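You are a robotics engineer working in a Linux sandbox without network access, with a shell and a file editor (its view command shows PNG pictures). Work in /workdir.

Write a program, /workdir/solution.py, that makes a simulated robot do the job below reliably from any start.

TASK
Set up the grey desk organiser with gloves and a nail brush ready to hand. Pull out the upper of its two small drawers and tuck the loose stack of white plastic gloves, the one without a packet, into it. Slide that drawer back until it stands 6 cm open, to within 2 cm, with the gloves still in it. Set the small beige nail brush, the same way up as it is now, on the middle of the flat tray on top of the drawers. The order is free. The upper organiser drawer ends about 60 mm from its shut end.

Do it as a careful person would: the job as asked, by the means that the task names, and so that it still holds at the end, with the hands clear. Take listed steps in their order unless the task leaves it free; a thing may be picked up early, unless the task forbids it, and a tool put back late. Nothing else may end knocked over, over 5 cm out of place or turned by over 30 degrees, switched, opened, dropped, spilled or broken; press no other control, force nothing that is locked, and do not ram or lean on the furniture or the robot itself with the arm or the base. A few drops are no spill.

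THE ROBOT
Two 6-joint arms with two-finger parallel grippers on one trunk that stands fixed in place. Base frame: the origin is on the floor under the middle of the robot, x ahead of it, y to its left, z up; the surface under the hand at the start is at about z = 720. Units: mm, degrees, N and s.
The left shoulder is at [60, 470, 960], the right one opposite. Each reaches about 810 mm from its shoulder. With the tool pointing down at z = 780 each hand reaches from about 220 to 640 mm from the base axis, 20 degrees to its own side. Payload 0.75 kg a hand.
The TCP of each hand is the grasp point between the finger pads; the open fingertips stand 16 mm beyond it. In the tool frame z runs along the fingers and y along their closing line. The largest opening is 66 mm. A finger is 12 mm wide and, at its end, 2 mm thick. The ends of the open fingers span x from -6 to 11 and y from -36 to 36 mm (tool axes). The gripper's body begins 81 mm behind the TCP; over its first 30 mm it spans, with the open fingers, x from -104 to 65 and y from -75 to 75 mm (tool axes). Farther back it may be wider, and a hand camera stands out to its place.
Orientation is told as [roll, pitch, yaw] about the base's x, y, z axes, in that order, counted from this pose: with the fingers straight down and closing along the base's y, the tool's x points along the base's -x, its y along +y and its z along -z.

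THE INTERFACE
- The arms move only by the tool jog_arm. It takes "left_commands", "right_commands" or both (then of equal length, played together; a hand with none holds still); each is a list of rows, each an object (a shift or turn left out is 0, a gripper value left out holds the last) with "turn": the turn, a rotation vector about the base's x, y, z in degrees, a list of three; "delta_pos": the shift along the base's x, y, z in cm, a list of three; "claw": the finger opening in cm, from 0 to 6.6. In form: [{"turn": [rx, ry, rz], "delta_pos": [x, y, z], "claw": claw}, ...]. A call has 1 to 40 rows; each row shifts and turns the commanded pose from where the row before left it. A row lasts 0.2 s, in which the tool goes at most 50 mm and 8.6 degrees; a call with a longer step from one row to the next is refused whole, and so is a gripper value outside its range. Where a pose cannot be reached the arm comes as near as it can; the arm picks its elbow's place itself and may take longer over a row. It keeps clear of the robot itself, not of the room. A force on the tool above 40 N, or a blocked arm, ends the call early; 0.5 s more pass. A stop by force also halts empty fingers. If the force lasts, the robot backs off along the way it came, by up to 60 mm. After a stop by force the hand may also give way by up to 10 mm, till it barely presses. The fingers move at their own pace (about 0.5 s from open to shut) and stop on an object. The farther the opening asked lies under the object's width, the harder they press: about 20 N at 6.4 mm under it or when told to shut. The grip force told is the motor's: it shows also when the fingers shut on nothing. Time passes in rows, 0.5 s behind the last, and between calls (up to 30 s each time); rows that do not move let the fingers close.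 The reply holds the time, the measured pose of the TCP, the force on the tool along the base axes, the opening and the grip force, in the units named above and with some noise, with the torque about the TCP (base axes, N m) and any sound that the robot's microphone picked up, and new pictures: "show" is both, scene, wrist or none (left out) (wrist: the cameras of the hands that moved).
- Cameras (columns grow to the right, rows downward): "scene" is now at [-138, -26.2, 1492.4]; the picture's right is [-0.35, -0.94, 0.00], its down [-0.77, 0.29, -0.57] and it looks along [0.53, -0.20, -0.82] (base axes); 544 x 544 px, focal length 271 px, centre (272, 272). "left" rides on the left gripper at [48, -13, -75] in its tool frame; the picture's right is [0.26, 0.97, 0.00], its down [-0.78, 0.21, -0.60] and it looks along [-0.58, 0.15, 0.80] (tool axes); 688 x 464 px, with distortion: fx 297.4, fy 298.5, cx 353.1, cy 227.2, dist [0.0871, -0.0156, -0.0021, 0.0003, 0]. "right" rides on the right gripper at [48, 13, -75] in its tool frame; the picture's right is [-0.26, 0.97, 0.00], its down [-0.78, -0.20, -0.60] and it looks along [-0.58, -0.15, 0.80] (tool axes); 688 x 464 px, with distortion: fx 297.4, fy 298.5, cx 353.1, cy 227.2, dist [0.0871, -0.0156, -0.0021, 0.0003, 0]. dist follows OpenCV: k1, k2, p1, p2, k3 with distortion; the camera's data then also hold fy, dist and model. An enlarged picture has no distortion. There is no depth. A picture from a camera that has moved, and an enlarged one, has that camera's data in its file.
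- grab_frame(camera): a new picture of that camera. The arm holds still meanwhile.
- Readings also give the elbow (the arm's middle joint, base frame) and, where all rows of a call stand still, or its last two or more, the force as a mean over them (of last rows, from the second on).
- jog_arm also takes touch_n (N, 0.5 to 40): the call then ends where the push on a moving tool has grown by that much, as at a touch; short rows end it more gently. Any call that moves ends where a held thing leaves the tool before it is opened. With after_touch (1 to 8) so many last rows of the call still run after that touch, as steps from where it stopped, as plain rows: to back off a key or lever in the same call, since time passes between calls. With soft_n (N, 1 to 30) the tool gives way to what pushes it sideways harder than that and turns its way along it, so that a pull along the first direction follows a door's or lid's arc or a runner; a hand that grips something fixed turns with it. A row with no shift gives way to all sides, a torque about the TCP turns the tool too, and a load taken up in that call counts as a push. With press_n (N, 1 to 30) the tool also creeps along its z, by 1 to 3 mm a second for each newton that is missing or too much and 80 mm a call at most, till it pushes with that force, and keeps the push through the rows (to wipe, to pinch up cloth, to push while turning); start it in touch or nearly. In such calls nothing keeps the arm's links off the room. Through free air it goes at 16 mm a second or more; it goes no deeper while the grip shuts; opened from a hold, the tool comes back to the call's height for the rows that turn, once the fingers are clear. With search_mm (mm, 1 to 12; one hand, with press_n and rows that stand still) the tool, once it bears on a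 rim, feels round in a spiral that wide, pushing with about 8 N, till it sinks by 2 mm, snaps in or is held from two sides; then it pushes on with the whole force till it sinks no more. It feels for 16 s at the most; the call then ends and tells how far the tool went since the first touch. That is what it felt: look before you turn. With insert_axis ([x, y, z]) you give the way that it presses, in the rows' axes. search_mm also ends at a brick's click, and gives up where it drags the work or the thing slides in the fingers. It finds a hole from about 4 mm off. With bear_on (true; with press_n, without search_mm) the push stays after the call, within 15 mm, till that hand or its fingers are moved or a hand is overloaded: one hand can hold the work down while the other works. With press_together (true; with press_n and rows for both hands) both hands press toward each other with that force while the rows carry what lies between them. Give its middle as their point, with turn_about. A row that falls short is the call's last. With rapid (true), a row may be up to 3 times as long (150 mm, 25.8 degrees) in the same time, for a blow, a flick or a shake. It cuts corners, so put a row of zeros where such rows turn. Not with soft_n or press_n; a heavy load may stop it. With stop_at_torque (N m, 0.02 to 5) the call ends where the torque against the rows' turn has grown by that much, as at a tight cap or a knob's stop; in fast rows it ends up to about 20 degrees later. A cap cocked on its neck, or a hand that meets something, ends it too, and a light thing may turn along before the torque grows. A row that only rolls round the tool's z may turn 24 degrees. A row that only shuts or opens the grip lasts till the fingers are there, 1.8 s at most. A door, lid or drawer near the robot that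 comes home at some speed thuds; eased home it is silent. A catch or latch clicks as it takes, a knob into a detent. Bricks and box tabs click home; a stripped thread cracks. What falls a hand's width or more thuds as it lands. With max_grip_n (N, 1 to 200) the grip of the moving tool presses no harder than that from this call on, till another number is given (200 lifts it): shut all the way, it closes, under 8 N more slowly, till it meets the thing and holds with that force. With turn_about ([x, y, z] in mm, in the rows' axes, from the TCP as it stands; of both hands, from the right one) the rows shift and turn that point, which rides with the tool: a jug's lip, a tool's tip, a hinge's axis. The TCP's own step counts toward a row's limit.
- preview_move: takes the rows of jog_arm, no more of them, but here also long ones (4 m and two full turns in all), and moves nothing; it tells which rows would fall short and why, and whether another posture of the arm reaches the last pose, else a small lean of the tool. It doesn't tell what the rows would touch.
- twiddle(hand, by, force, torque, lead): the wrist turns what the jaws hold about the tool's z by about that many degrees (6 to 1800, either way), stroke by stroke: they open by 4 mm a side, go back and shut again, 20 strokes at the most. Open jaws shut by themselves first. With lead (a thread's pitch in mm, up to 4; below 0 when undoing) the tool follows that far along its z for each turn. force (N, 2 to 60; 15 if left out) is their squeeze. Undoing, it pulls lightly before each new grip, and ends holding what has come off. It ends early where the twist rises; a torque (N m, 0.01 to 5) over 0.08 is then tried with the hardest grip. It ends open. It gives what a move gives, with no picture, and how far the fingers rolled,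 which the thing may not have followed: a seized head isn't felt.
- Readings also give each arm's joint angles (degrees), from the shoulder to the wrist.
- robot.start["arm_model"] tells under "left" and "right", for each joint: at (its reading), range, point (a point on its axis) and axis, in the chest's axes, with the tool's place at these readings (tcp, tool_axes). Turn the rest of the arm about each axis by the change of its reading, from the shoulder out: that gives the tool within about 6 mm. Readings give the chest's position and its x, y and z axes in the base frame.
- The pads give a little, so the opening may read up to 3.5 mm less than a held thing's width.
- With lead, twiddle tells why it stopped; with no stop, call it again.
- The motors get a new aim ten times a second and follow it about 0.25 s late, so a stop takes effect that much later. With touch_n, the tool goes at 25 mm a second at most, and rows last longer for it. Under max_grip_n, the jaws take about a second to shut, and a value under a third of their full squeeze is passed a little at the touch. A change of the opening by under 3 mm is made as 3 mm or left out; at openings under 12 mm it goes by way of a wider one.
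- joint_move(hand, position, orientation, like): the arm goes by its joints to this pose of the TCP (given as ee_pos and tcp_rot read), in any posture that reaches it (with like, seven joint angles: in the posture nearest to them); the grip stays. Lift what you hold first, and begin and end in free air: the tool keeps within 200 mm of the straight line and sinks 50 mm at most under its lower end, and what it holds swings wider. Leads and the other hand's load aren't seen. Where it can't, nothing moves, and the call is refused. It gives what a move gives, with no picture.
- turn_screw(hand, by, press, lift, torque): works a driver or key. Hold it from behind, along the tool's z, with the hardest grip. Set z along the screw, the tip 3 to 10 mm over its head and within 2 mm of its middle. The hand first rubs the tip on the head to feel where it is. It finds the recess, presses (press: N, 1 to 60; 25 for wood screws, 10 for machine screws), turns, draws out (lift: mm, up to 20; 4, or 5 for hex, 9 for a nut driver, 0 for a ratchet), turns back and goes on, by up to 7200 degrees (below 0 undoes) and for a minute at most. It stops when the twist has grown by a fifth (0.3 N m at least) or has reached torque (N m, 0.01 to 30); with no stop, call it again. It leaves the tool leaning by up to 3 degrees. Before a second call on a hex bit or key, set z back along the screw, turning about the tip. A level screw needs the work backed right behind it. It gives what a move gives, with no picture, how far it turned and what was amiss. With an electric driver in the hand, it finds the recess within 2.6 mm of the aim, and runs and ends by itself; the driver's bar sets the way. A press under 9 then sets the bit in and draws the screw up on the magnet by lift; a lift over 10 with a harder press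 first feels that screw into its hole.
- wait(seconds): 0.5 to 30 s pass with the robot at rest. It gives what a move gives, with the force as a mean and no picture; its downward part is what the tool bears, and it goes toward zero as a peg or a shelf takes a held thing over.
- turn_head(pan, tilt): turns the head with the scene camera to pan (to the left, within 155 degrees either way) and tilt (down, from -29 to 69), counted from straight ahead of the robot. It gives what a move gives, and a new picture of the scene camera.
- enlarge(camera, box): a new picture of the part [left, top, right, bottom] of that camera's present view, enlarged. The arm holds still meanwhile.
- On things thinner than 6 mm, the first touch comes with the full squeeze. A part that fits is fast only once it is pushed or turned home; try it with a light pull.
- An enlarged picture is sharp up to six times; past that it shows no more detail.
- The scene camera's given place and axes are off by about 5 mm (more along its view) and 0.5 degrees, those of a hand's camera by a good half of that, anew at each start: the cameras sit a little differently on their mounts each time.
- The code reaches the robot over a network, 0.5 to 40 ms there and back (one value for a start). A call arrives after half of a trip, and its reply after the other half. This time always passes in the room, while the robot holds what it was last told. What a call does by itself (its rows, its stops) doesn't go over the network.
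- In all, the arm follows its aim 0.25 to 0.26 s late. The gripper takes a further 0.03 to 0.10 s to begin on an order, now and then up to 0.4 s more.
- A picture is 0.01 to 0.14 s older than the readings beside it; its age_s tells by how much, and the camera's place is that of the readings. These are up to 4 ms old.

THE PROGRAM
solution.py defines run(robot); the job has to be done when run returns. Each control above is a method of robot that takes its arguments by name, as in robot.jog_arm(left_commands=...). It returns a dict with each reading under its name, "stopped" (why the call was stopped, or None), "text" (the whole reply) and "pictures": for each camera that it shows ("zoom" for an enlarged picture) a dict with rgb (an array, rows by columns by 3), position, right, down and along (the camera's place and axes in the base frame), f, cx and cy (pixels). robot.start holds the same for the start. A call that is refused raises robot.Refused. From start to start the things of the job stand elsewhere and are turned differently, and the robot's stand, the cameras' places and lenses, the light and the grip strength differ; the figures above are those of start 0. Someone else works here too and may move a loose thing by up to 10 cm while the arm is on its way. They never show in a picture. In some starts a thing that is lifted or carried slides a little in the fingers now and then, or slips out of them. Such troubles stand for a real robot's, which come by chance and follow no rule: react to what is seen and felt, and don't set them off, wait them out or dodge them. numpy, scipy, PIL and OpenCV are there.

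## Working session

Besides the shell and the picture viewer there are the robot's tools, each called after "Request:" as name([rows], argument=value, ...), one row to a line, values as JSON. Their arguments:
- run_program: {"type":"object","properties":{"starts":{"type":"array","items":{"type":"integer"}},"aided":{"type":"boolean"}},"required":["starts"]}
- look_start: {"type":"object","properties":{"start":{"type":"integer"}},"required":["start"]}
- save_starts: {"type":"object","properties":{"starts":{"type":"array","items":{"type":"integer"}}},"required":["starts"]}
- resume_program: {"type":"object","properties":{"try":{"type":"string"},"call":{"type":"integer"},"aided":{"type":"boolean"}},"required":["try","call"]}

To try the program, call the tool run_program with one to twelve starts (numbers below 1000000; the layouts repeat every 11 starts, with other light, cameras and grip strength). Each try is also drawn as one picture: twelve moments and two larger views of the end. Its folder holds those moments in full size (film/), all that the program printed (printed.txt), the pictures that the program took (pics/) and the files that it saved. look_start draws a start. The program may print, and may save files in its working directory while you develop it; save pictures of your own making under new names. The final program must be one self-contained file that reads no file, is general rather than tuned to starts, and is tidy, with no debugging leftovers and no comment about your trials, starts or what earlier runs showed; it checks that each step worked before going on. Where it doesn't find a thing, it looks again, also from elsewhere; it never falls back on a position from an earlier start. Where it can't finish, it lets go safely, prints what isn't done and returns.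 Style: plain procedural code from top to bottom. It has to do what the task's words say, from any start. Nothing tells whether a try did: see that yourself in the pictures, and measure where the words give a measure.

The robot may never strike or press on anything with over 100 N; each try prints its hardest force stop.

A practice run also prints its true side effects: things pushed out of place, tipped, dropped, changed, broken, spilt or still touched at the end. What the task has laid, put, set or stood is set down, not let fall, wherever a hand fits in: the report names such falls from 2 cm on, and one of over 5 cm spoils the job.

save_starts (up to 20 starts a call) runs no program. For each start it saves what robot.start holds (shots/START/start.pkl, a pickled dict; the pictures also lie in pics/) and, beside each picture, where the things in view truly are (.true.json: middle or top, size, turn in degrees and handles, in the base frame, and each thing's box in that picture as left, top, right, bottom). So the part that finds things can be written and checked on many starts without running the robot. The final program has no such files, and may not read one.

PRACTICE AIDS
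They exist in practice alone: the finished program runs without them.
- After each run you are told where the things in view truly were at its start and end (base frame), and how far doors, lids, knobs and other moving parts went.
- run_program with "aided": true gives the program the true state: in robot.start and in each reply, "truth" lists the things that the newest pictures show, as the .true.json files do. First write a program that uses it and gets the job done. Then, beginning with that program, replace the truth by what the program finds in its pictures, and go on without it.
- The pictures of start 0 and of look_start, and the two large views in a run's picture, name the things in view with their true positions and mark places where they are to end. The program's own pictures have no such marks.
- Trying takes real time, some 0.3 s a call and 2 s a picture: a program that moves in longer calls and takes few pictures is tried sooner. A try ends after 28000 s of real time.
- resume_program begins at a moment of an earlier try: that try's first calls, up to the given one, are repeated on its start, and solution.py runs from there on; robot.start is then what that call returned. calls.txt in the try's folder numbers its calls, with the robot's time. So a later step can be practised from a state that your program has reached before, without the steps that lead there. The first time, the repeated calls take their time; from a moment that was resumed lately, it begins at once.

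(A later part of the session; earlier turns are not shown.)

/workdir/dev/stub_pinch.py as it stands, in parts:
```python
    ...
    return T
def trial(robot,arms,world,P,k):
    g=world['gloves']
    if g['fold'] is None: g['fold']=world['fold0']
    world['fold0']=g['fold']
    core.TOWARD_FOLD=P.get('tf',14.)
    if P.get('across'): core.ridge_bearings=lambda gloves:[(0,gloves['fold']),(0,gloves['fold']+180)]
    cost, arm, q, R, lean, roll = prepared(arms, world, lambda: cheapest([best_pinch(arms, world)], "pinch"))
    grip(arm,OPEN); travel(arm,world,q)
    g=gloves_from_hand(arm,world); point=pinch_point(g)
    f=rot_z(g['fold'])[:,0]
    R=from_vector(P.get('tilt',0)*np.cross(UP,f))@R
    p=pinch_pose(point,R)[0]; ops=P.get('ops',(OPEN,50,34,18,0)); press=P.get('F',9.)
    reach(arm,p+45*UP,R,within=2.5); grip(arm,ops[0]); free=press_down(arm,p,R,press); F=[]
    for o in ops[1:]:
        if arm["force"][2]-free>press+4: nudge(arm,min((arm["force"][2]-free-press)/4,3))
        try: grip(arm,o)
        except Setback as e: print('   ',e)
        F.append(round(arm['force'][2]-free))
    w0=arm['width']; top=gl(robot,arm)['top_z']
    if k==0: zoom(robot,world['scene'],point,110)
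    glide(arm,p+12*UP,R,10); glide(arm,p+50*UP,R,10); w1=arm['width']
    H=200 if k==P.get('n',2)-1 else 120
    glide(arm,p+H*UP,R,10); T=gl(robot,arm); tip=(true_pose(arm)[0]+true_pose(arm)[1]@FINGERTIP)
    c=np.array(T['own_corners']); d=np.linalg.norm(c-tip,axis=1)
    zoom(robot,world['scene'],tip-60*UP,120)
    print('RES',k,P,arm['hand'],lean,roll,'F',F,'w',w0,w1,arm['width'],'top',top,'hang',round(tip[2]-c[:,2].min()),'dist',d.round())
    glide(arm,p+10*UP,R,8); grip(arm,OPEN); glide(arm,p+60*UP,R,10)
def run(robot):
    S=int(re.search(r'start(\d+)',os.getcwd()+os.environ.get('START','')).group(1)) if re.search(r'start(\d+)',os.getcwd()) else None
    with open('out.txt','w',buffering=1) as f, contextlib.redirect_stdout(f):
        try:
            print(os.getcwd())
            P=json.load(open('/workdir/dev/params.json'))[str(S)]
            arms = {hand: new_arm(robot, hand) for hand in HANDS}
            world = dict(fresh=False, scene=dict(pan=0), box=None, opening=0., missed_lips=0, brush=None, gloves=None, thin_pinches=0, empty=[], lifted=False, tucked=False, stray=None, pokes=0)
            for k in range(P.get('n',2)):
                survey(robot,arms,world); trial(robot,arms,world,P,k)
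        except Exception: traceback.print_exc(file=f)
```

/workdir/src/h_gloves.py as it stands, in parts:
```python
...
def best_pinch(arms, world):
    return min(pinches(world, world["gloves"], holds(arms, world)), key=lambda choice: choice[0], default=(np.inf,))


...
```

Request:
run_program(starts=[1001,1003,1005,1006,1012,1014,1016,1017,1023,1025,1027,1028], aided=true)

```text
start 1001: the program ran to its end; ended at 110 s after 83 calls; force stops 0; side effects: none; picture: runs/047_start1001/film.png
truly, at the start (base frame, mm): upper organiser drawer middle [545.0, -163.0, 789.0], slid to 0.0 (shut 0.0, open 145.0); loose stack of plastic gloves middle [279.0, -293.0, 723.0], its own corners [[222.0, -226.0, 722.0], [219.0, -359.0, 723.0], [359.0, -349.0, 723.0], [339.0, -218.0, 722.0]], 100% lying open; nail brush middle [415.0, 83.0, 737.0], turned 172.0 degrees; top tray of the organiser top [550.0, -163.0, 826.0], turned -90.0 degrees; lower organiser drawer middle [545.0, -163.0, 739.0], slid to 0.0 (shut 0.0, open 145.0); desk organiser middle [550.0, -251.0, 776.0], turned -90.0 degrees; pen middle [538.0, -615.0, 725.0], turned -84.0 degrees; pen middle [568.0, -610.0, 725.0], turned -94.0 degrees; glue stick middle [650.0, -572.0, 768.0], turned -70.0 degrees; marker pen middle [603.0, -620.0, 729.0], turned -87.0 degrees
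truly, at the end (base frame, mm): upper organiser drawer middle [545.0, -163.0, 789.0], slid to 0.0 (shut 0.0, open 145.0); loose stack of plastic gloves middle [279.0, -296.0, 729.0], its own corners [[271.0, -277.0, 722.0], [231.0, -359.0, 724.0], [359.0, -308.0, 722.0], [343.0, -281.0, 722.0]], 94% lying open; nail brush middle [415.0, 83.0, 737.0], turned 172.0 degrees; top tray of the organiser top [550.0, -163.0, 826.0], turned -90.0 degrees; desk organiser middle [550.0, -251.0, 776.0], turned -90.0 degrees; lower organiser drawer middle [545.0, -163.0, 739.0], slid to 0.0 (shut 0.0, open 145.0); pen middle [538.0, -615.0, 725.0], turned -84.0 degrees; pen middle [568.0, -610.0, 725.0], turned -94.0 degrees
truly, parts that move: upper organiser drawer slides from 0 (shut) to 145 (open) mm: 0 at the start, 0 to 0 on the way, 0 at the end; lower organiser drawer slides from 0 (shut) to 145 (open) mm: 0 at the start, 0 to 0 on the way, 0 at the end

start 1003: the program ran to its end; ended at 119 s after 91 calls; force stops 0; side effects: none; picture: runs/047_start1003/film.png
truly, at the start (base frame, mm): upper organiser drawer middle [595.0, -122.0, 789.0], slid to 0.0 (shut 0.0, open 145.0); loose stack of plastic gloves middle [329.0, -293.0, 723.0], its own corners [[272.0, -226.0, 722.0], [269.0, -359.0, 723.0], [409.0, -349.0, 723.0], [389.0, -218.0, 722.0]], 100% lying open; nail brush middle [327.0, -42.0, 737.0], turned 59.0 degrees; top tray of the organiser top [600.0, -122.0, 826.0], turned -90.0 degrees; desk organiser middle [600.0, -210.0, 776.0], turned -90.0 degrees; lower organiser drawer middle [595.0, -122.0, 739.0], slid to 0.0 (shut 0.0, open 145.0)
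truly, at the end (base frame, mm): upper organiser drawer middle [595.0, -122.0, 789.0], slid to 0.0 (shut 0.0, open 145.0); loose stack of plastic gloves middle [329.0, -301.0, 727.0], its own corners [[261.0, -262.0, 722.0], [270.0, -328.0, 736.0], [407.0, -325.0, 745.0], [375.0, -237.0, 722.0]], 100% lying open; nail brush middle [327.0, -42.0, 737.0], turned 59.0 degrees; top tray of the organiser top [600.0, -122.0, 826.0], turned -90.0 degrees; desk organiser middle [600.0, -210.0, 776.0], turned -90.0 degrees; lower organiser drawer middle [595.0, -122.0, 739.0], slid to 0.0 (shut 0.0, open 145.0); pen middle [588.0, -615.0, 725.0], turned -84.0 degrees; pen middle [618.0, -610.0, 725.0], turned -94.0 degrees
truly, parts that move: upper organiser drawer slides from 0 (shut) to 145 (open) mm: 0 at the start, 0 to 0 on the way, 0 at the end; lower organiser drawer slides from 0 (shut) to 145 (open) mm: 0 at the start, 0 to 0 on the way, 0 at the end

start 1005: the program ran to its end; ended at 119 s after 88 calls; force stops 0; side effects: none; picture: runs/047_start1005/film.png
truly, at the start (base frame, mm): upper organiser drawer middle [545.0, -211.0, 789.0], slid to 0.0 (shut 0.0, open 145.0); loose stack of plastic gloves middle [279.0, -393.0, 723.0], its own corners [[222.0, -326.0, 722.0], [219.0, -459.0, 723.0], [359.0, -449.0, 723.0], [339.0, -318.0, 722.0]], 100% lying open; nail brush middle [474.0, -49.0, 737.0], turned 95.0 degrees; top tray of the organiser top [550.0, -211.0, 826.0], turned -90.0 degrees; lower organiser drawer middle [545.0, -211.0, 739.0], slid to 0.0 (shut 0.0, open 145.0); packet of large gloves middle [461.0, 292.0, 723.0], its own corners [[348.0, 199.0, 721.0], [463.0, 205.0, 720.0], [463.0, 380.0, 720.0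], [349.0, 384.0, 726.0]], 75% lying open
truly, at the end (base frame, mm): upper organiser drawer middle [545.0, -211.0, 789.0], slid to 0.0 (shut 0.0, open 145.0); loose stack of plastic gloves middle [302.0, -438.0, 731.0], its own corners [[305.0, -443.0, 725.0], [246.0, -486.0, 738.0], [358.0, -428.0, 733.0], [400.0, -434.0, 722.0]], 86% lying open; nail brush middle [474.0, -49.0, 737.0], turned 95.0 degrees; top tray of the organiser top [550.0, -211.0, 826.0], turned -90.0 degrees; desk organiser middle [550.0, -299.0, 776.0], turned -90.0 degrees; pen middle [538.0, -715.0, 725.0], turned -84.0 degrees; lower organiser drawer middle [545.0, -211.0, 739.0], slid to 0.0 (shut 0.0, open 145.0); pen middle [568.0, -710.0, 725.0], turned -94.0 degrees; marker pen middle [603.0, -720.0, 729.0], turned -87.0 degrees; glue stick middle [650.0, -672.0, 768.0], turned -70.0 degrees
truly, parts that move: upper organiser drawer slides from 0 (shut) to 145 (open) mm: 0 at the start, 0 to 0 on the way, 0 at the end; lower organiser drawer slides from 0 (shut) to 145 (open) mm: 0 at the start, 0 to 0 on the way, 0 at the end

start 1006: the program ran to its end; ended at 115 s after 89 calls; force stops 0; side effects: none; picture: runs/047_start1006/film.png
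truly, at the start (base frame, mm): upper organiser drawer middle [595.0, -189.0, 789.0], slid to 0.0 (shut 0.0, open 145.0); loose stack of plastic gloves middle [329.0, -393.0, 723.0], its own corners [[272.0, -326.0, 722.0], [270.0, -459.0, 723.0], [409.0, -449.0, 723.0], [389.0, -318.0, 722.0]], 100% lying open; nail brush middle [456.0, 75.0, 737.0], turned -81.0 degrees; top tray of the organiser top [600.0, -189.0, 826.0], turned -90.0 degrees; lower organiser drawer middle [595.0, -189.0, 739.0], slid to 0.0 (shut 0.0, open 145.0); packet of large gloves middle [511.0, 292.0, 723.0], its own corners [[397.0, 200.0, 721.0], [513.0, 205.0, 720.0], [513.0, 380.0, 720.0], [399.0, 384.0, 726.0]], 75% lying open; desk organiser middle [600.0, -277.0, 776.0], turned -90.0 degrees
truly, at the end (base frame, mm): upper organiser drawer middle [595.0, -189.0, 789.0], slid to 0.0 (shut 0.0, open 145.0); loose stack of plastic gloves middle [333.0, -458.0, 729.0], its own corners [[314.0, -542.0, 726.0], [263.0, -449.0, 732.0], [390.0, -395.0, 725.0], [390.0, -520.0, 722.0]], 99% lying open; nail brush middle [456.0, 75.0, 737.0], turned -81.0 degrees; top tray of the organiser top [600.0, -189.0, 826.0], turned -90.0 degrees; pen middle [588.0, -715.0, 725.0], turned -84.0 degrees; desk organiser middle [600.0, -277.0, 776.0], turned -90.0 degrees; pen middle [618.0, -710.0, 725.0], turned -94.0 degrees; lower organiser drawer middle [595.0, -189.0, 739.0], slid to 0.0 (shut 0.0, open 145.0); marker pen middle [653.0, -720.0, 729.0], turned -87.0 degrees; glue stick middle [700.0, -672.0, 768.0], turned -70.0 degrees
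truly, parts that move: upper organiser drawer slides from 0 (shut) to 145 (open) mm: 0 at the start, 0 to 0 on the way, 0 at the end; lower organiser drawer slides from 0 (shut) to 145 (open) mm: 0 at the start, 0 to 0 on the way, 0 at the end

start 1012: the program ran to its end; ended at 112 s after 85 calls; force stops 0; side effects: none; picture: runs/047_start1012/film.png
truly, at the start (base frame, mm): upper organiser drawer middle [545.0, -163.0, 789.0], slid to 0.0 (shut 0.0, open 145.0); loose stack of plastic gloves middle [279.0, -293.0, 723.0], its own corners [[222.0, -226.0, 722.0], [220.0, -359.0, 723.0], [359.0, -349.0, 723.0], [339.0, -218.0, 722.0]], 100% lying open; nail brush middle [415.0, 83.0, 737.0], turned 172.0 degrees; top tray of the organiser top [550.0, -163.0, 826.0], turned -90.0 degrees; lower organiser drawer middle [545.0, -163.0, 739.0], slid to 0.0 (shut 0.0, open 145.0); desk organiser middle [550.0, -251.0, 776.0], turned -90.0 degrees
truly, at the end (base frame, mm): upper organiser drawer middle [545.0, -163.0, 789.0], slid to 0.0 (shut 0.0, open 145.0); loose stack of plastic gloves middle [274.0, -342.0, 727.0], its own corners [[267.0, -379.0, 723.0], [210.0, -305.0, 728.0], [345.0, -294.0, 732.0], [333.0, -418.0, 725.0]], 100% lying open; nail brush middle [415.0, 83.0, 737.0], turned 172.0 degrees; top tray of the organiser top [550.0, -163.0, 826.0], turned -90.0 degrees; desk organiser middle [550.0, -251.0, 776.0], turned -90.0 degrees; pen middle [538.0, -615.0, 725.0], turned -84.0 degrees; lower organiser drawer middle [545.0, -163.0, 739.0], slid to 0.0 (shut 0.0, open 145.0); pen middle [568.0, -610.0, 725.0], turned -94.0 degrees; glue stick middle [650.0, -572.0, 768.0], turned -70.0 degrees
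truly, parts that move: upper organiser drawer slides from 0 (shut) to 145 (open) mm: 0 at the start, 0 to 0 on the way, 0 at the end; lower organiser drawer slides from 0 (shut) to 145 (open) mm: 0 at the start, 0 to 0 on the way, 0 at the end

start 1014: the program ran to its end; ended at 71 s after 53 calls; force stops 0; side effects: none; picture: runs/047_start1014/film.png
truly, at the start (base frame, mm): upper organiser drawer middle [595.0, -122.0, 789.0], slid to 0.0 (shut 0.0, open 145.0); loose stack of plastic gloves middle [329.0, -293.0, 723.0], its own corners [[272.0, -226.0, 722.0], [270.0, -359.0, 723.0], [409.0, -349.0, 723.0], [389.0, -218.0, 722.0]], 100% lying open; nail brush middle [327.0, -42.0, 737.0], turned 59.0 degrees; top tray of the organiser top [600.0, -122.0, 826.0], turned -90.0 degrees; lower organiser drawer middle [595.0, -122.0, 739.0], slid to 0.0 (shut 0.0, open 145.0); desk organiser middle [600.0, -210.0, 776.0], turned -90.0 degrees
truly, at the end (base frame, mm): upper organiser drawer middle [595.0, -122.0, 789.0], slid to 0.0 (shut 0.0, open 145.0); loose stack of plastic gloves middle [337.0, -317.0, 727.0], its own corners [[359.0, -313.0, 721.0], [277.0, -378.0, 722.0], [411.0, -363.0, 722.0], [390.0, -240.0, 722.0]], 100% lying open; nail brush middle [327.0, -42.0, 737.0], turned 59.0 degrees; top tray of the organiser top [600.0, -122.0, 826.0], turned -90.0 degrees; desk organiser middle [600.0, -210.0, 776.0], turned -90.0 degrees; lower organiser drawer middle [595.0, -122.0, 739.0], slid to 0.0 (shut 0.0, open 145.0); pen middle [588.0, -615.0, 725.0], turned -84.0 degrees; pen middle [618.0, -610.0, 725.0], turned -94.0 degrees; marker pen middle [653.0, -620.0, 729.0], turned -87.0 degrees; glue stick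 middle [700.0, -572.0, 768.0], turned -70.0 degrees
truly, parts that move: upper organiser drawer slides from 0 (shut) to 145 (open) mm: 0 at the start, 0 to 0 on the way, 0 at the end; lower organiser drawer slides from 0 (shut) to 145 (open) mm: 0 at the start, 0 to 0 on the way, 0 at the end

start 1016: the program ran to its end; ended at 88 s after 67 calls; force stops 0; side effects: none; picture: runs/047_start1016/film.png
truly, at the start (base frame, mm): upper organiser drawer middle [545.0, -211.0, 789.0], slid to 0.0 (shut 0.0, open 145.0); loose stack of plastic gloves middle [279.0, -393.0, 723.0], its own corners [[222.0, -326.0, 722.0], [220.0, -459.0, 723.0], [359.0, -449.0, 723.0], [339.0, -318.0, 722.0]], 100% lying open; nail brush middle [474.0, -49.0, 737.0], turned 95.0 degrees; top tray of the organiser top [550.0, -211.0, 826.0], turned -90.0 degrees; desk organiser middle [550.0, -299.0, 776.0], turned -90.0 degrees; lower organiser drawer middle [545.0, -211.0, 739.0], slid to 0.0 (shut 0.0, open 145.0)
truly, at the end (base frame, mm): upper organiser drawer middle [545.0, -211.0, 789.0], slid to 0.0 (shut 0.0, open 145.0); loose stack of plastic gloves middle [278.0, -376.0, 728.0], its own corners [[264.0, -320.0, 722.0], [218.0, -437.0, 729.0], [350.0, -414.0, 722.0], [308.0, -298.0, 733.0]], 97% lying open; nail brush middle [474.0, -49.0, 737.0], turned 95.0 degrees; top tray of the organiser top [550.0, -211.0, 826.0], turned -90.0 degrees; desk organiser middle [550.0, -299.0, 776.0], turned -90.0 degrees; lower organiser drawer middle [545.0, -211.0, 739.0], slid to 0.0 (shut 0.0, open 145.0); pen middle [538.0, -715.0, 725.0], turned -84.0 degrees; pen middle [568.0, -710.0, 725.0], turned -94.0 degrees
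truly, parts that move: upper organiser drawer slides from 0 (shut) to 145 (open) mm: 0 at the start, 0 to 0 on the way, 0 at the end; lower organiser drawer slides from 0 (shut) to 145 (open) mm: 0 at the start, 0 to 0 on the way, 0 at the end

start 1017: the program ran to its end; ended at 107 s after 81 calls; force stops 0; side effects: none; picture: runs/047_start1017/film.png
truly, at the start (base frame, mm): upper organiser drawer middle [595.0, -189.0, 789.0], slid to 0.0 (shut 0.0, open 145.0); loose stack of plastic gloves middle [329.0, -393.0, 723.0], its own corners [[272.0, -326.0, 722.0], [269.0, -459.0, 723.0], [409.0, -449.0, 723.0], [389.0, -318.0, 722.0]], 100% lying open; nail brush middle [456.0, 75.0, 737.0], turned -81.0 degrees; top tray of the organiser top [600.0, -189.0, 826.0], turned -90.0 degrees; desk organiser middle [600.0, -277.0, 776.0], turned -90.0 degrees; lower organiser drawer middle [595.0, -189.0, 739.0], slid to 0.0 (shut 0.0, open 145.0); packet of large gloves middle [511.0, 292.0, 723.0], its own corners [[398.0, 199.0, 721.0], [513.0, 205.0, 720.0], [513.0, 380.0, 720.0], [399.0, 384.0, 726.0]], 75% lying open
truly, at the end (base frame, mm): upper organiser drawer middle [595.0, -189.0, 789.0], slid to 0.0 (shut 0.0, open 145.0); loose stack of plastic gloves middle [343.0, -444.0, 731.0], its own corners [[310.0, -485.0, 725.0], [277.0, -457.0, 747.0], [410.0, -470.0, 738.0], [419.0, -458.0, 722.0]], 72% lying open; nail brush middle [456.0, 75.0, 737.0], turned -81.0 degrees; top tray of the organiser top [600.0, -189.0, 826.0], turned -90.0 degrees; desk organiser middle [600.0, -277.0, 776.0], turned -90.0 degrees; lower organiser drawer middle [595.0, -189.0, 739.0], slid to 0.0 (shut 0.0, open 145.0); pen middle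 [588.0, -715.0, 725.0], turned -84.0 degrees; pen middle [618.0, -710.0, 725.0], turned -94.0 degrees; glue stick middle [700.0, -672.0, 768.0], turned -70.0 degrees; marker pen middle [653.0, -720.0, 729.0], turned -87.0 degrees
truly, parts that move: upper organiser drawer slides from 0 (shut) to 145 (open) mm: 0 at the start, 0 to 0 on the way, 0 at the end; lower organiser drawer slides from 0 (shut) to 145 (open) mm: 0 at the start, 0 to 0 on the way, 0 at the end

start 1023: the program ran to its end; ended at 101 s after 76 calls; force stops 0; side effects: none; picture: runs/047_start1023/film.png
truly, at the start (base frame, mm): upper organiser drawer middle [545.0, -163.0, 789.0], slid to 0.0 (shut 0.0, open 145.0); loose stack of plastic gloves middle [279.0, -293.0, 723.0], its own corners [[222.0, -226.0, 722.0], [219.0, -359.0, 723.0], [359.0, -349.0, 723.0], [339.0, -218.0, 722.0]], 100% lying open; upper drawer top [546.0, -163.0, 778.0], turned -90.0 degrees; nail brush middle [415.0, 83.0, 737.0], turned 172.0 degrees; top tray of the organiser top [550.0, -163.0, 826.0], turned -90.0 degrees; desk organiser middle [550.0, -251.0, 776.0], turned -90.0 degrees; lower organiser drawer middle [545.0, -163.0, 739.0], slid to 0.0 (shut 0.0, open 145.0); glue stick middle [650.0, -572.0, 768.0], turned -70.0 degrees; pen middle [538.0, -615.0, 725.0], turned -84.0 degrees; pen middle [568.0, -610.0, 725.0], turned -94.0 degrees; marker pen middle [603.0, -620.0, 729.0], turned -87.0 degrees
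truly, at the end (base frame, mm): upper organiser drawer middle [545.0, -163.0, 789.0], slid to 0.0 (shut 0.0, open 145.0); loose stack of plastic gloves middle [292.0, -325.0, 734.0], its own corners [[312.0, -320.0, 722.0], [226.0, -343.0, 722.0], [347.0, -372.0, 726.0], [341.0, -381.0, 722.0]], 72% lying open; nail brush middle [415.0, 83.0, 737.0], turned 172.0 degrees; top tray of the organiser top [550.0, -163.0, 826.0], turned -90.0 degrees; desk organiser middle [550.0, -251.0, 776.0], turned -90.0 degrees; lower organiser drawer middle [545.0, -163.0, 739.0], slid to 0.0 (shut 0.0, open 145.0); pen middle [538.0, -615.0, 725.0], turned -84.0 degrees; pen middle [568.0, -610.0, 725.0], turned -94.0 degrees; glue stick middle [650.0, -572.0, 768.0], turned -70.0 degrees
truly, parts that move: upper organiser drawer slides from 0 (shut) to 145 (open) mm: 0 at the start, 0 to 0 on the way, 0 at the end; lower organiser drawer slides from 0 (shut) to 145 (open) mm: 0 at the start, 0 to 0 on the way, 0 at the end

start 1025: the program ran to its end; ended at 80 s after 61 calls; force stops 0; side effects: none; picture: runs/047_start1025/film.png
truly, at the start (base frame, mm): upper organiser drawer middle [595.0, -122.0, 789.0], slid to 0.0 (shut 0.0, open 145.0); loose stack of plastic gloves middle [329.0, -293.0, 723.0], its own corners [[272.0, -226.0, 722.0], [270.0, -359.0, 723.0], [409.0, -349.0, 723.0], [389.0, -218.0, 722.0]], 100% lying open; nail brush middle [327.0, -42.0, 737.0], turned 59.0 degrees; top tray of the organiser top [600.0, -122.0, 826.0], turned -90.0 degrees; desk organiser middle [600.0, -210.0, 776.0], turned -90.0 degrees; lower organiser drawer middle [595.0, -122.0, 739.0], slid to 0.0 (shut 0.0, open 145.0); pen middle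 [588.0, -615.0, 725.0], turned -84.0 degrees
truly, at the end (base frame, mm): upper organiser drawer middle [595.0, -122.0, 789.0], slid to 0.0 (shut 0.0, open 145.0); loose stack of plastic gloves middle [351.0, -302.0, 725.0], its own corners [[300.0, -232.0, 722.0], [301.0, -365.0, 722.0], [405.0, -333.0, 734.0], [417.0, -234.0, 722.0]], 100% lying open; nail brush middle [327.0, -42.0, 737.0], turned 59.0 degrees; top tray of the organiser top [600.0, -122.0, 826.0], turned -90.0 degrees
truly, parts that move: upper organiser drawer slides from 0 (shut) to 145 (open) mm: 0 at the start, 0 to 0 on the way, 0 at the end; lower organiser drawer slides from 0 (shut) to 145 (open) mm: 0 at the start, 0 to 0 on the way, 0 at the end

start 1027: the program ran to its end; ended at 108 s after 81 calls; force stops 0; side effects: none; picture: runs/047_start1027/film.png
truly, at the start (base frame, mm): upper organiser drawer middle [545.0, -211.0, 789.0], slid to 0.0 (shut 0.0, open 145.0); loose stack of plastic gloves middle [279.0, -393.0, 723.0], its own corners [[222.0, -326.0, 722.0], [220.0, -459.0, 723.0], [359.0, -449.0, 723.0], [339.0, -318.0, 722.0]], 100% lying open; nail brush middle [474.0, -49.0, 737.0], turned 95.0 degrees; top tray of the organiser top [550.0, -211.0, 826.0], turned -90.0 degrees; lower organiser drawer middle [545.0, -211.0, 739.0], slid to 0.0 (shut 0.0, open 145.0); desk organiser middle [550.0, -299.0, 776.0], turned -90.0 degrees; packet of large gloves middle [461.0, 292.0, 723.0], its own corners [[347.0, 200.0, 721.0], [463.0, 205.0, 720.0], [463.0, 380.0, 720.0], [349.0, 384.0, 726.0]], 75% lying open
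truly, at the end (base frame, mm): upper organiser drawer middle [545.0, -211.0, 789.0], slid to 0.0 (shut 0.0, open 145.0); loose stack of plastic gloves middle [273.0, -394.0, 728.0], its own corners [[214.0, -342.0, 722.0], [214.0, -443.0, 722.0], [342.0, -438.0, 724.0], [325.0, -325.0, 726.0]], 100% lying open; nail brush middle [474.0, -49.0, 737.0], turned 95.0 degrees; top tray of the organiser top [550.0, -211.0, 826.0], turned -90.0 degrees; desk organiser middle [550.0, -299.0, 776.0], turned -90.0 degrees; lower organiser drawer middle [545.0, -211.0, 739.0], slid to 0.0 (shut 0.0, open 145.0); pen middle [538.0, -715.0, 725.0], turned -84.0 degrees
truly, parts that move: upper organiser drawer slides from 0 (shut) to 145 (open) mm: 0 at the start, 0 to 0 on the way, 0 at the end; lower organiser drawer slides from 0 (shut) to 145 (open) mm: 0 at the start, 0 to 0 on the way, 0 at the end

start 1028: the program ran to its end; ended at 113 s after 86 calls; force stops 0; side effects: none; picture: runs/047_start1028/film.png
truly, at the start (base frame, mm): upper organiser drawer middle [595.0, -189.0, 789.0], slid to 0.0 (shut 0.0, open 145.0); loose stack of plastic gloves middle [329.0, -393.0, 723.0], its own corners [[272.0, -326.0, 722.0], [270.0, -459.0, 723.0], [409.0, -449.0, 723.0], [389.0, -318.0, 722.0]], 100% lying open; nail brush middle [456.0, 75.0, 737.0], turned -81.0 degrees; top tray of the organiser top [600.0, -189.0, 826.0], turned -90.0 degrees; desk organiser middle [600.0, -277.0, 776.0], turned -90.0 degrees; lower organiser drawer middle [595.0, -189.0, 739.0], slid to 0.0 (shut 0.0, open 145.0)
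truly, at the end (base frame, mm): upper organiser drawer middle [595.0, -189.0, 789.0], slid to 0.0 (shut 0.0, open 145.0); loose stack of plastic gloves middle [344.0, -403.0, 732.0], its own corners [[305.0, -403.0, 729.0], [309.0, -460.0, 729.0], [422.0, -385.0, 722.0], [395.0, -370.0, 722.0]], 65% lying open; nail brush middle [456.0, 75.0, 737.0], turned -81.0 degrees; top tray of the organiser top [600.0, -189.0, 826.0], turned -90.0 degrees; desk organiser middle [600.0, -277.0, 776.0], turned -90.0 degrees; lower organiser drawer middle [595.0, -189.0, 739.0], slid to 0.0 (shut 0.0, open 145.0); pen middle [588.0, -715.0, 725.0], turned -84.0 degrees; pen middle [618.0, -710.0, 725.0], turned -94.0 degrees; glue stick middle [700.0, -672.0, 768.0], turned -70.0 degrees; marker pen middle [653.0, -720.0, 729.0], turned -87.0 degrees
truly, parts that move: upper organiser drawer slides from 0 (shut) to 145 (open) mm: 0 at the start, 0 to 0 on the way, 0 at the end; lower organiser drawer slides from 0 (shut) to 145 (open) mm: 0 at the start, 0 to 0 on the way, 0 at the end
```

```bash
cd /workdir && grep -h "^RES\|Error\|Setback\|stopped" runs/047*/out.txt | cut -c1-220
```

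```text
    the right arm was stopped: stopped in row 2 (right hand): the held thing left the tool; the commanded pose is now the measured one
RES 0 {'tf': 0} right 24 180 F [10, 9, -4, -5] w 5.3 5.3 5.3 top 745.0 hang 81 dist [95. 85. 78. 91.]
RES 1 {'tf': 0} right 24 180 F [12, 12, 11, 12] w 8.7 8.7 8.7 top 760.0 hang 30 dist [36. 81. 61. 52.]
RES 0 {'tf': -14} right 24 180 F [8, 8, 8, 7] w 6.6 2.8 2.8 top 745.0 hang 120 dist [169.  90.  87. 163.]
RES 1 {'tf': -14} right 24 180 F [12, 11, 10, 10] w 7.0 6.6 6.6 top 749.0 hang 162 dist [170.  78.  69. 168.]
RES 0 {'tf': 26} right 24 180 F [9, 11, 11, 11] w 7.3 6.6 6.6 top 767.0 hang 100 dist [102.  78.  67. 109.]
    the right arm was stopped: stopped in row 2 (right hand): the held thing left the tool; the commanded pose is now the measured one
RES 1 {'tf': 26} right 24 180 F [7, 10, -4, -2] w 9.2 8.9 8.9 top 761.0 hang 60 dist [ 14.  64.  55. 102.]
RES 0 {'tf': 36} right 24 180 F [10, 11, 12, 11] w 8.4 8.1 8.1 top 745.0 hang 99 dist [114.  69.  62. 112.]
RES 1 {'tf': 36} right 24 180 F [10, 10, 9, 10] w 5.0 5.0 5.0 top 761.0 hang 82 dist [ 55. 104. 107.  43.]
    the right arm was stopped: stopped in row 1 (right hand): the held thing left the tool; the commanded pose is now the measured one
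RES 0 {'tf': 42, 'tilt': 4} right 24 0 F [10, -6, -4, -1] w 5.4 5.0 5.0 top 749.0 hang 110 dist [120.  58.  74. 125.]
RES 1 {'tf': 42, 'tilt': 4} right 24 180 F [9, 8, 4, 9] w 4.6 2.0 2.0 top 753.0 hang 110 dist [ 63. 122. 122.  55.]
RES 0 {'tf': 52, 'tilt': 4} right 24 180 F [8, 6, 7, 9] w 9.0 5.5 5.5 top 738.0 hang 117 dist [130.  59.  66. 129.]
    raise Setback("the %s arm has no free way" % arm["hand"])
core.Setback: the right arm has no free way
RES 0 {'tf': 14, 'F': 16} right 24 180 F [18, 18, 15, 16] w 7.8 7.5 7.5 top 753.0 hang 77 dist [82. 71. 79. 97.]
    raise Setback("the gloves are not where they were")
core.Setback: the gloves are not where they were
RES 0 {'tf': 14, 'F': 4} right 24 180 F [6, 7, 6, 6] w 5.1 4.7 4.7 top 741.0 hang 120 dist [140.  75.  79. 139.]
RES 1 {'tf': 14, 'F': 4} right 24 180 F [6, 5, 7, 8] w 8.5 8.1 8.1 top 757.0 hang 74 dist [84. 73. 70. 85.]
RES 0 {'tf': 14, 'ops': [66, 0]} right 24 180 F [10] w 7.8 7.7 7.7 top 760.0 hang 85 dist [95. 79. 70. 93.]
RES 1 {'tf': 14, 'ops': [66, 0]} right 24 180 F [9] w 10.7 10.2 10.2 top 775.0 hang 24 dist [26. 53. 73. 76.]
RES 0 {'tf': 42, 'across': 1} right 36 180 F [13, 7, 5, 7] w 7.3 7.3 7.3 top 751.0 hang 100 dist [ 98.  49.  45. 119.]
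    raise Setback("the %s arm has no free way" % arm["hand"])
core.Setback: the right arm has no free way
RES 0 {'tf': 14, 'across': 1} right 36 180 F [10, 9, 8, 8] w 4.1 4.1 4.1 top 755.0 hang 66 dist [103.  63.  67. 113.]
RES 1 {'tf': 14, 'across': 1} right 36 180 F [14, 7, 9, 10] w 8.5 8.5 8.5 top 759.0 hang 52 dist [ 82.  52.  65. 102.]
RES 0 {'tf': 26, 'F': 16} right 24 180 F [16, 17, 16, 15] w 7.4 7.0 7.0 top 753.0 hang 90 dist [ 95.  64.  78. 110.]
    the right arm was stopped: stopped in row 2 (right hand): the held thing left the tool; the commanded pose is now the measured one
RES 1 {'tf': 26, 'F': 16} right 24 180 F [18, 19, -3, 0] w 10.7 8.1 8.1 top 754.0 hang 40 dist [47. 58. 82. 72.]
```

```bash
cd /workdir && grep -B12 "no free way" runs/047_start1014/out.txt | grep -v "^  *\^" | cut -c1-200 | head -30; python - <<'EOF'
import json
S=[1034,1036,1038,1039,1045,1047,1049,1050,1056,1058,1060,1061]
P=[dict(tf=t,F=F,ops=o,n=1) for t,F,o in [(22,14,[66,0])]*6+[(22,14,[66,40,0])]*2+[(22,9,[66,0])]*4]
json.dump(dict(zip(map(str,S),P)),open('dev/params.json','w')); print(S)
s=open('dev/stub_pinch.py').read()
s=s.replace("best_pinch(arms, world)","best_pinch(arms, dict(world,opening=WIDE_OPEN))")
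s=s.replace("trial(robot,arms,world,P,k)\n        except","trial(robot,arms,world,P,k)\n            robot.turn_head(pan=150,tilt=0)\n        except")
open('dev/stub_pinch.py','w').write(s)
EOF
cp dev/stub_pinch.py solution.py
```

```text
    survey(robot,arms,world); trial(robot,arms,world,P,k)
    ~~~~~~^^^^^^^^^^^^^^^^^^
  File "/workdir/src/i_run.py", line 9, in survey
    park(arm, world)
    ~~~~^^^^^^^^^^^^
  File "/workdir/src/e_look.py", line 164, in park
    travel(arm, world, PARK)
    ~~~~~~^^^^^^^^^^^^^^^^^^
  File "/workdir/src/d_plan.py", line 134, in travel
    for corner in route(arm, world, goal):
                  ~~~~~^^^^^^^^^^^^^^^^^^
  File "/workdir/src/d_plan.py", line 127, in route
    raise Setback("the %s arm has no free way" % arm["hand"])
core.Setback: the right arm has no free way
[1034, 1036, 1038, 1039, 1045, 1047, 1049, 1050, 1056, 1058, 1060, 1061]
```

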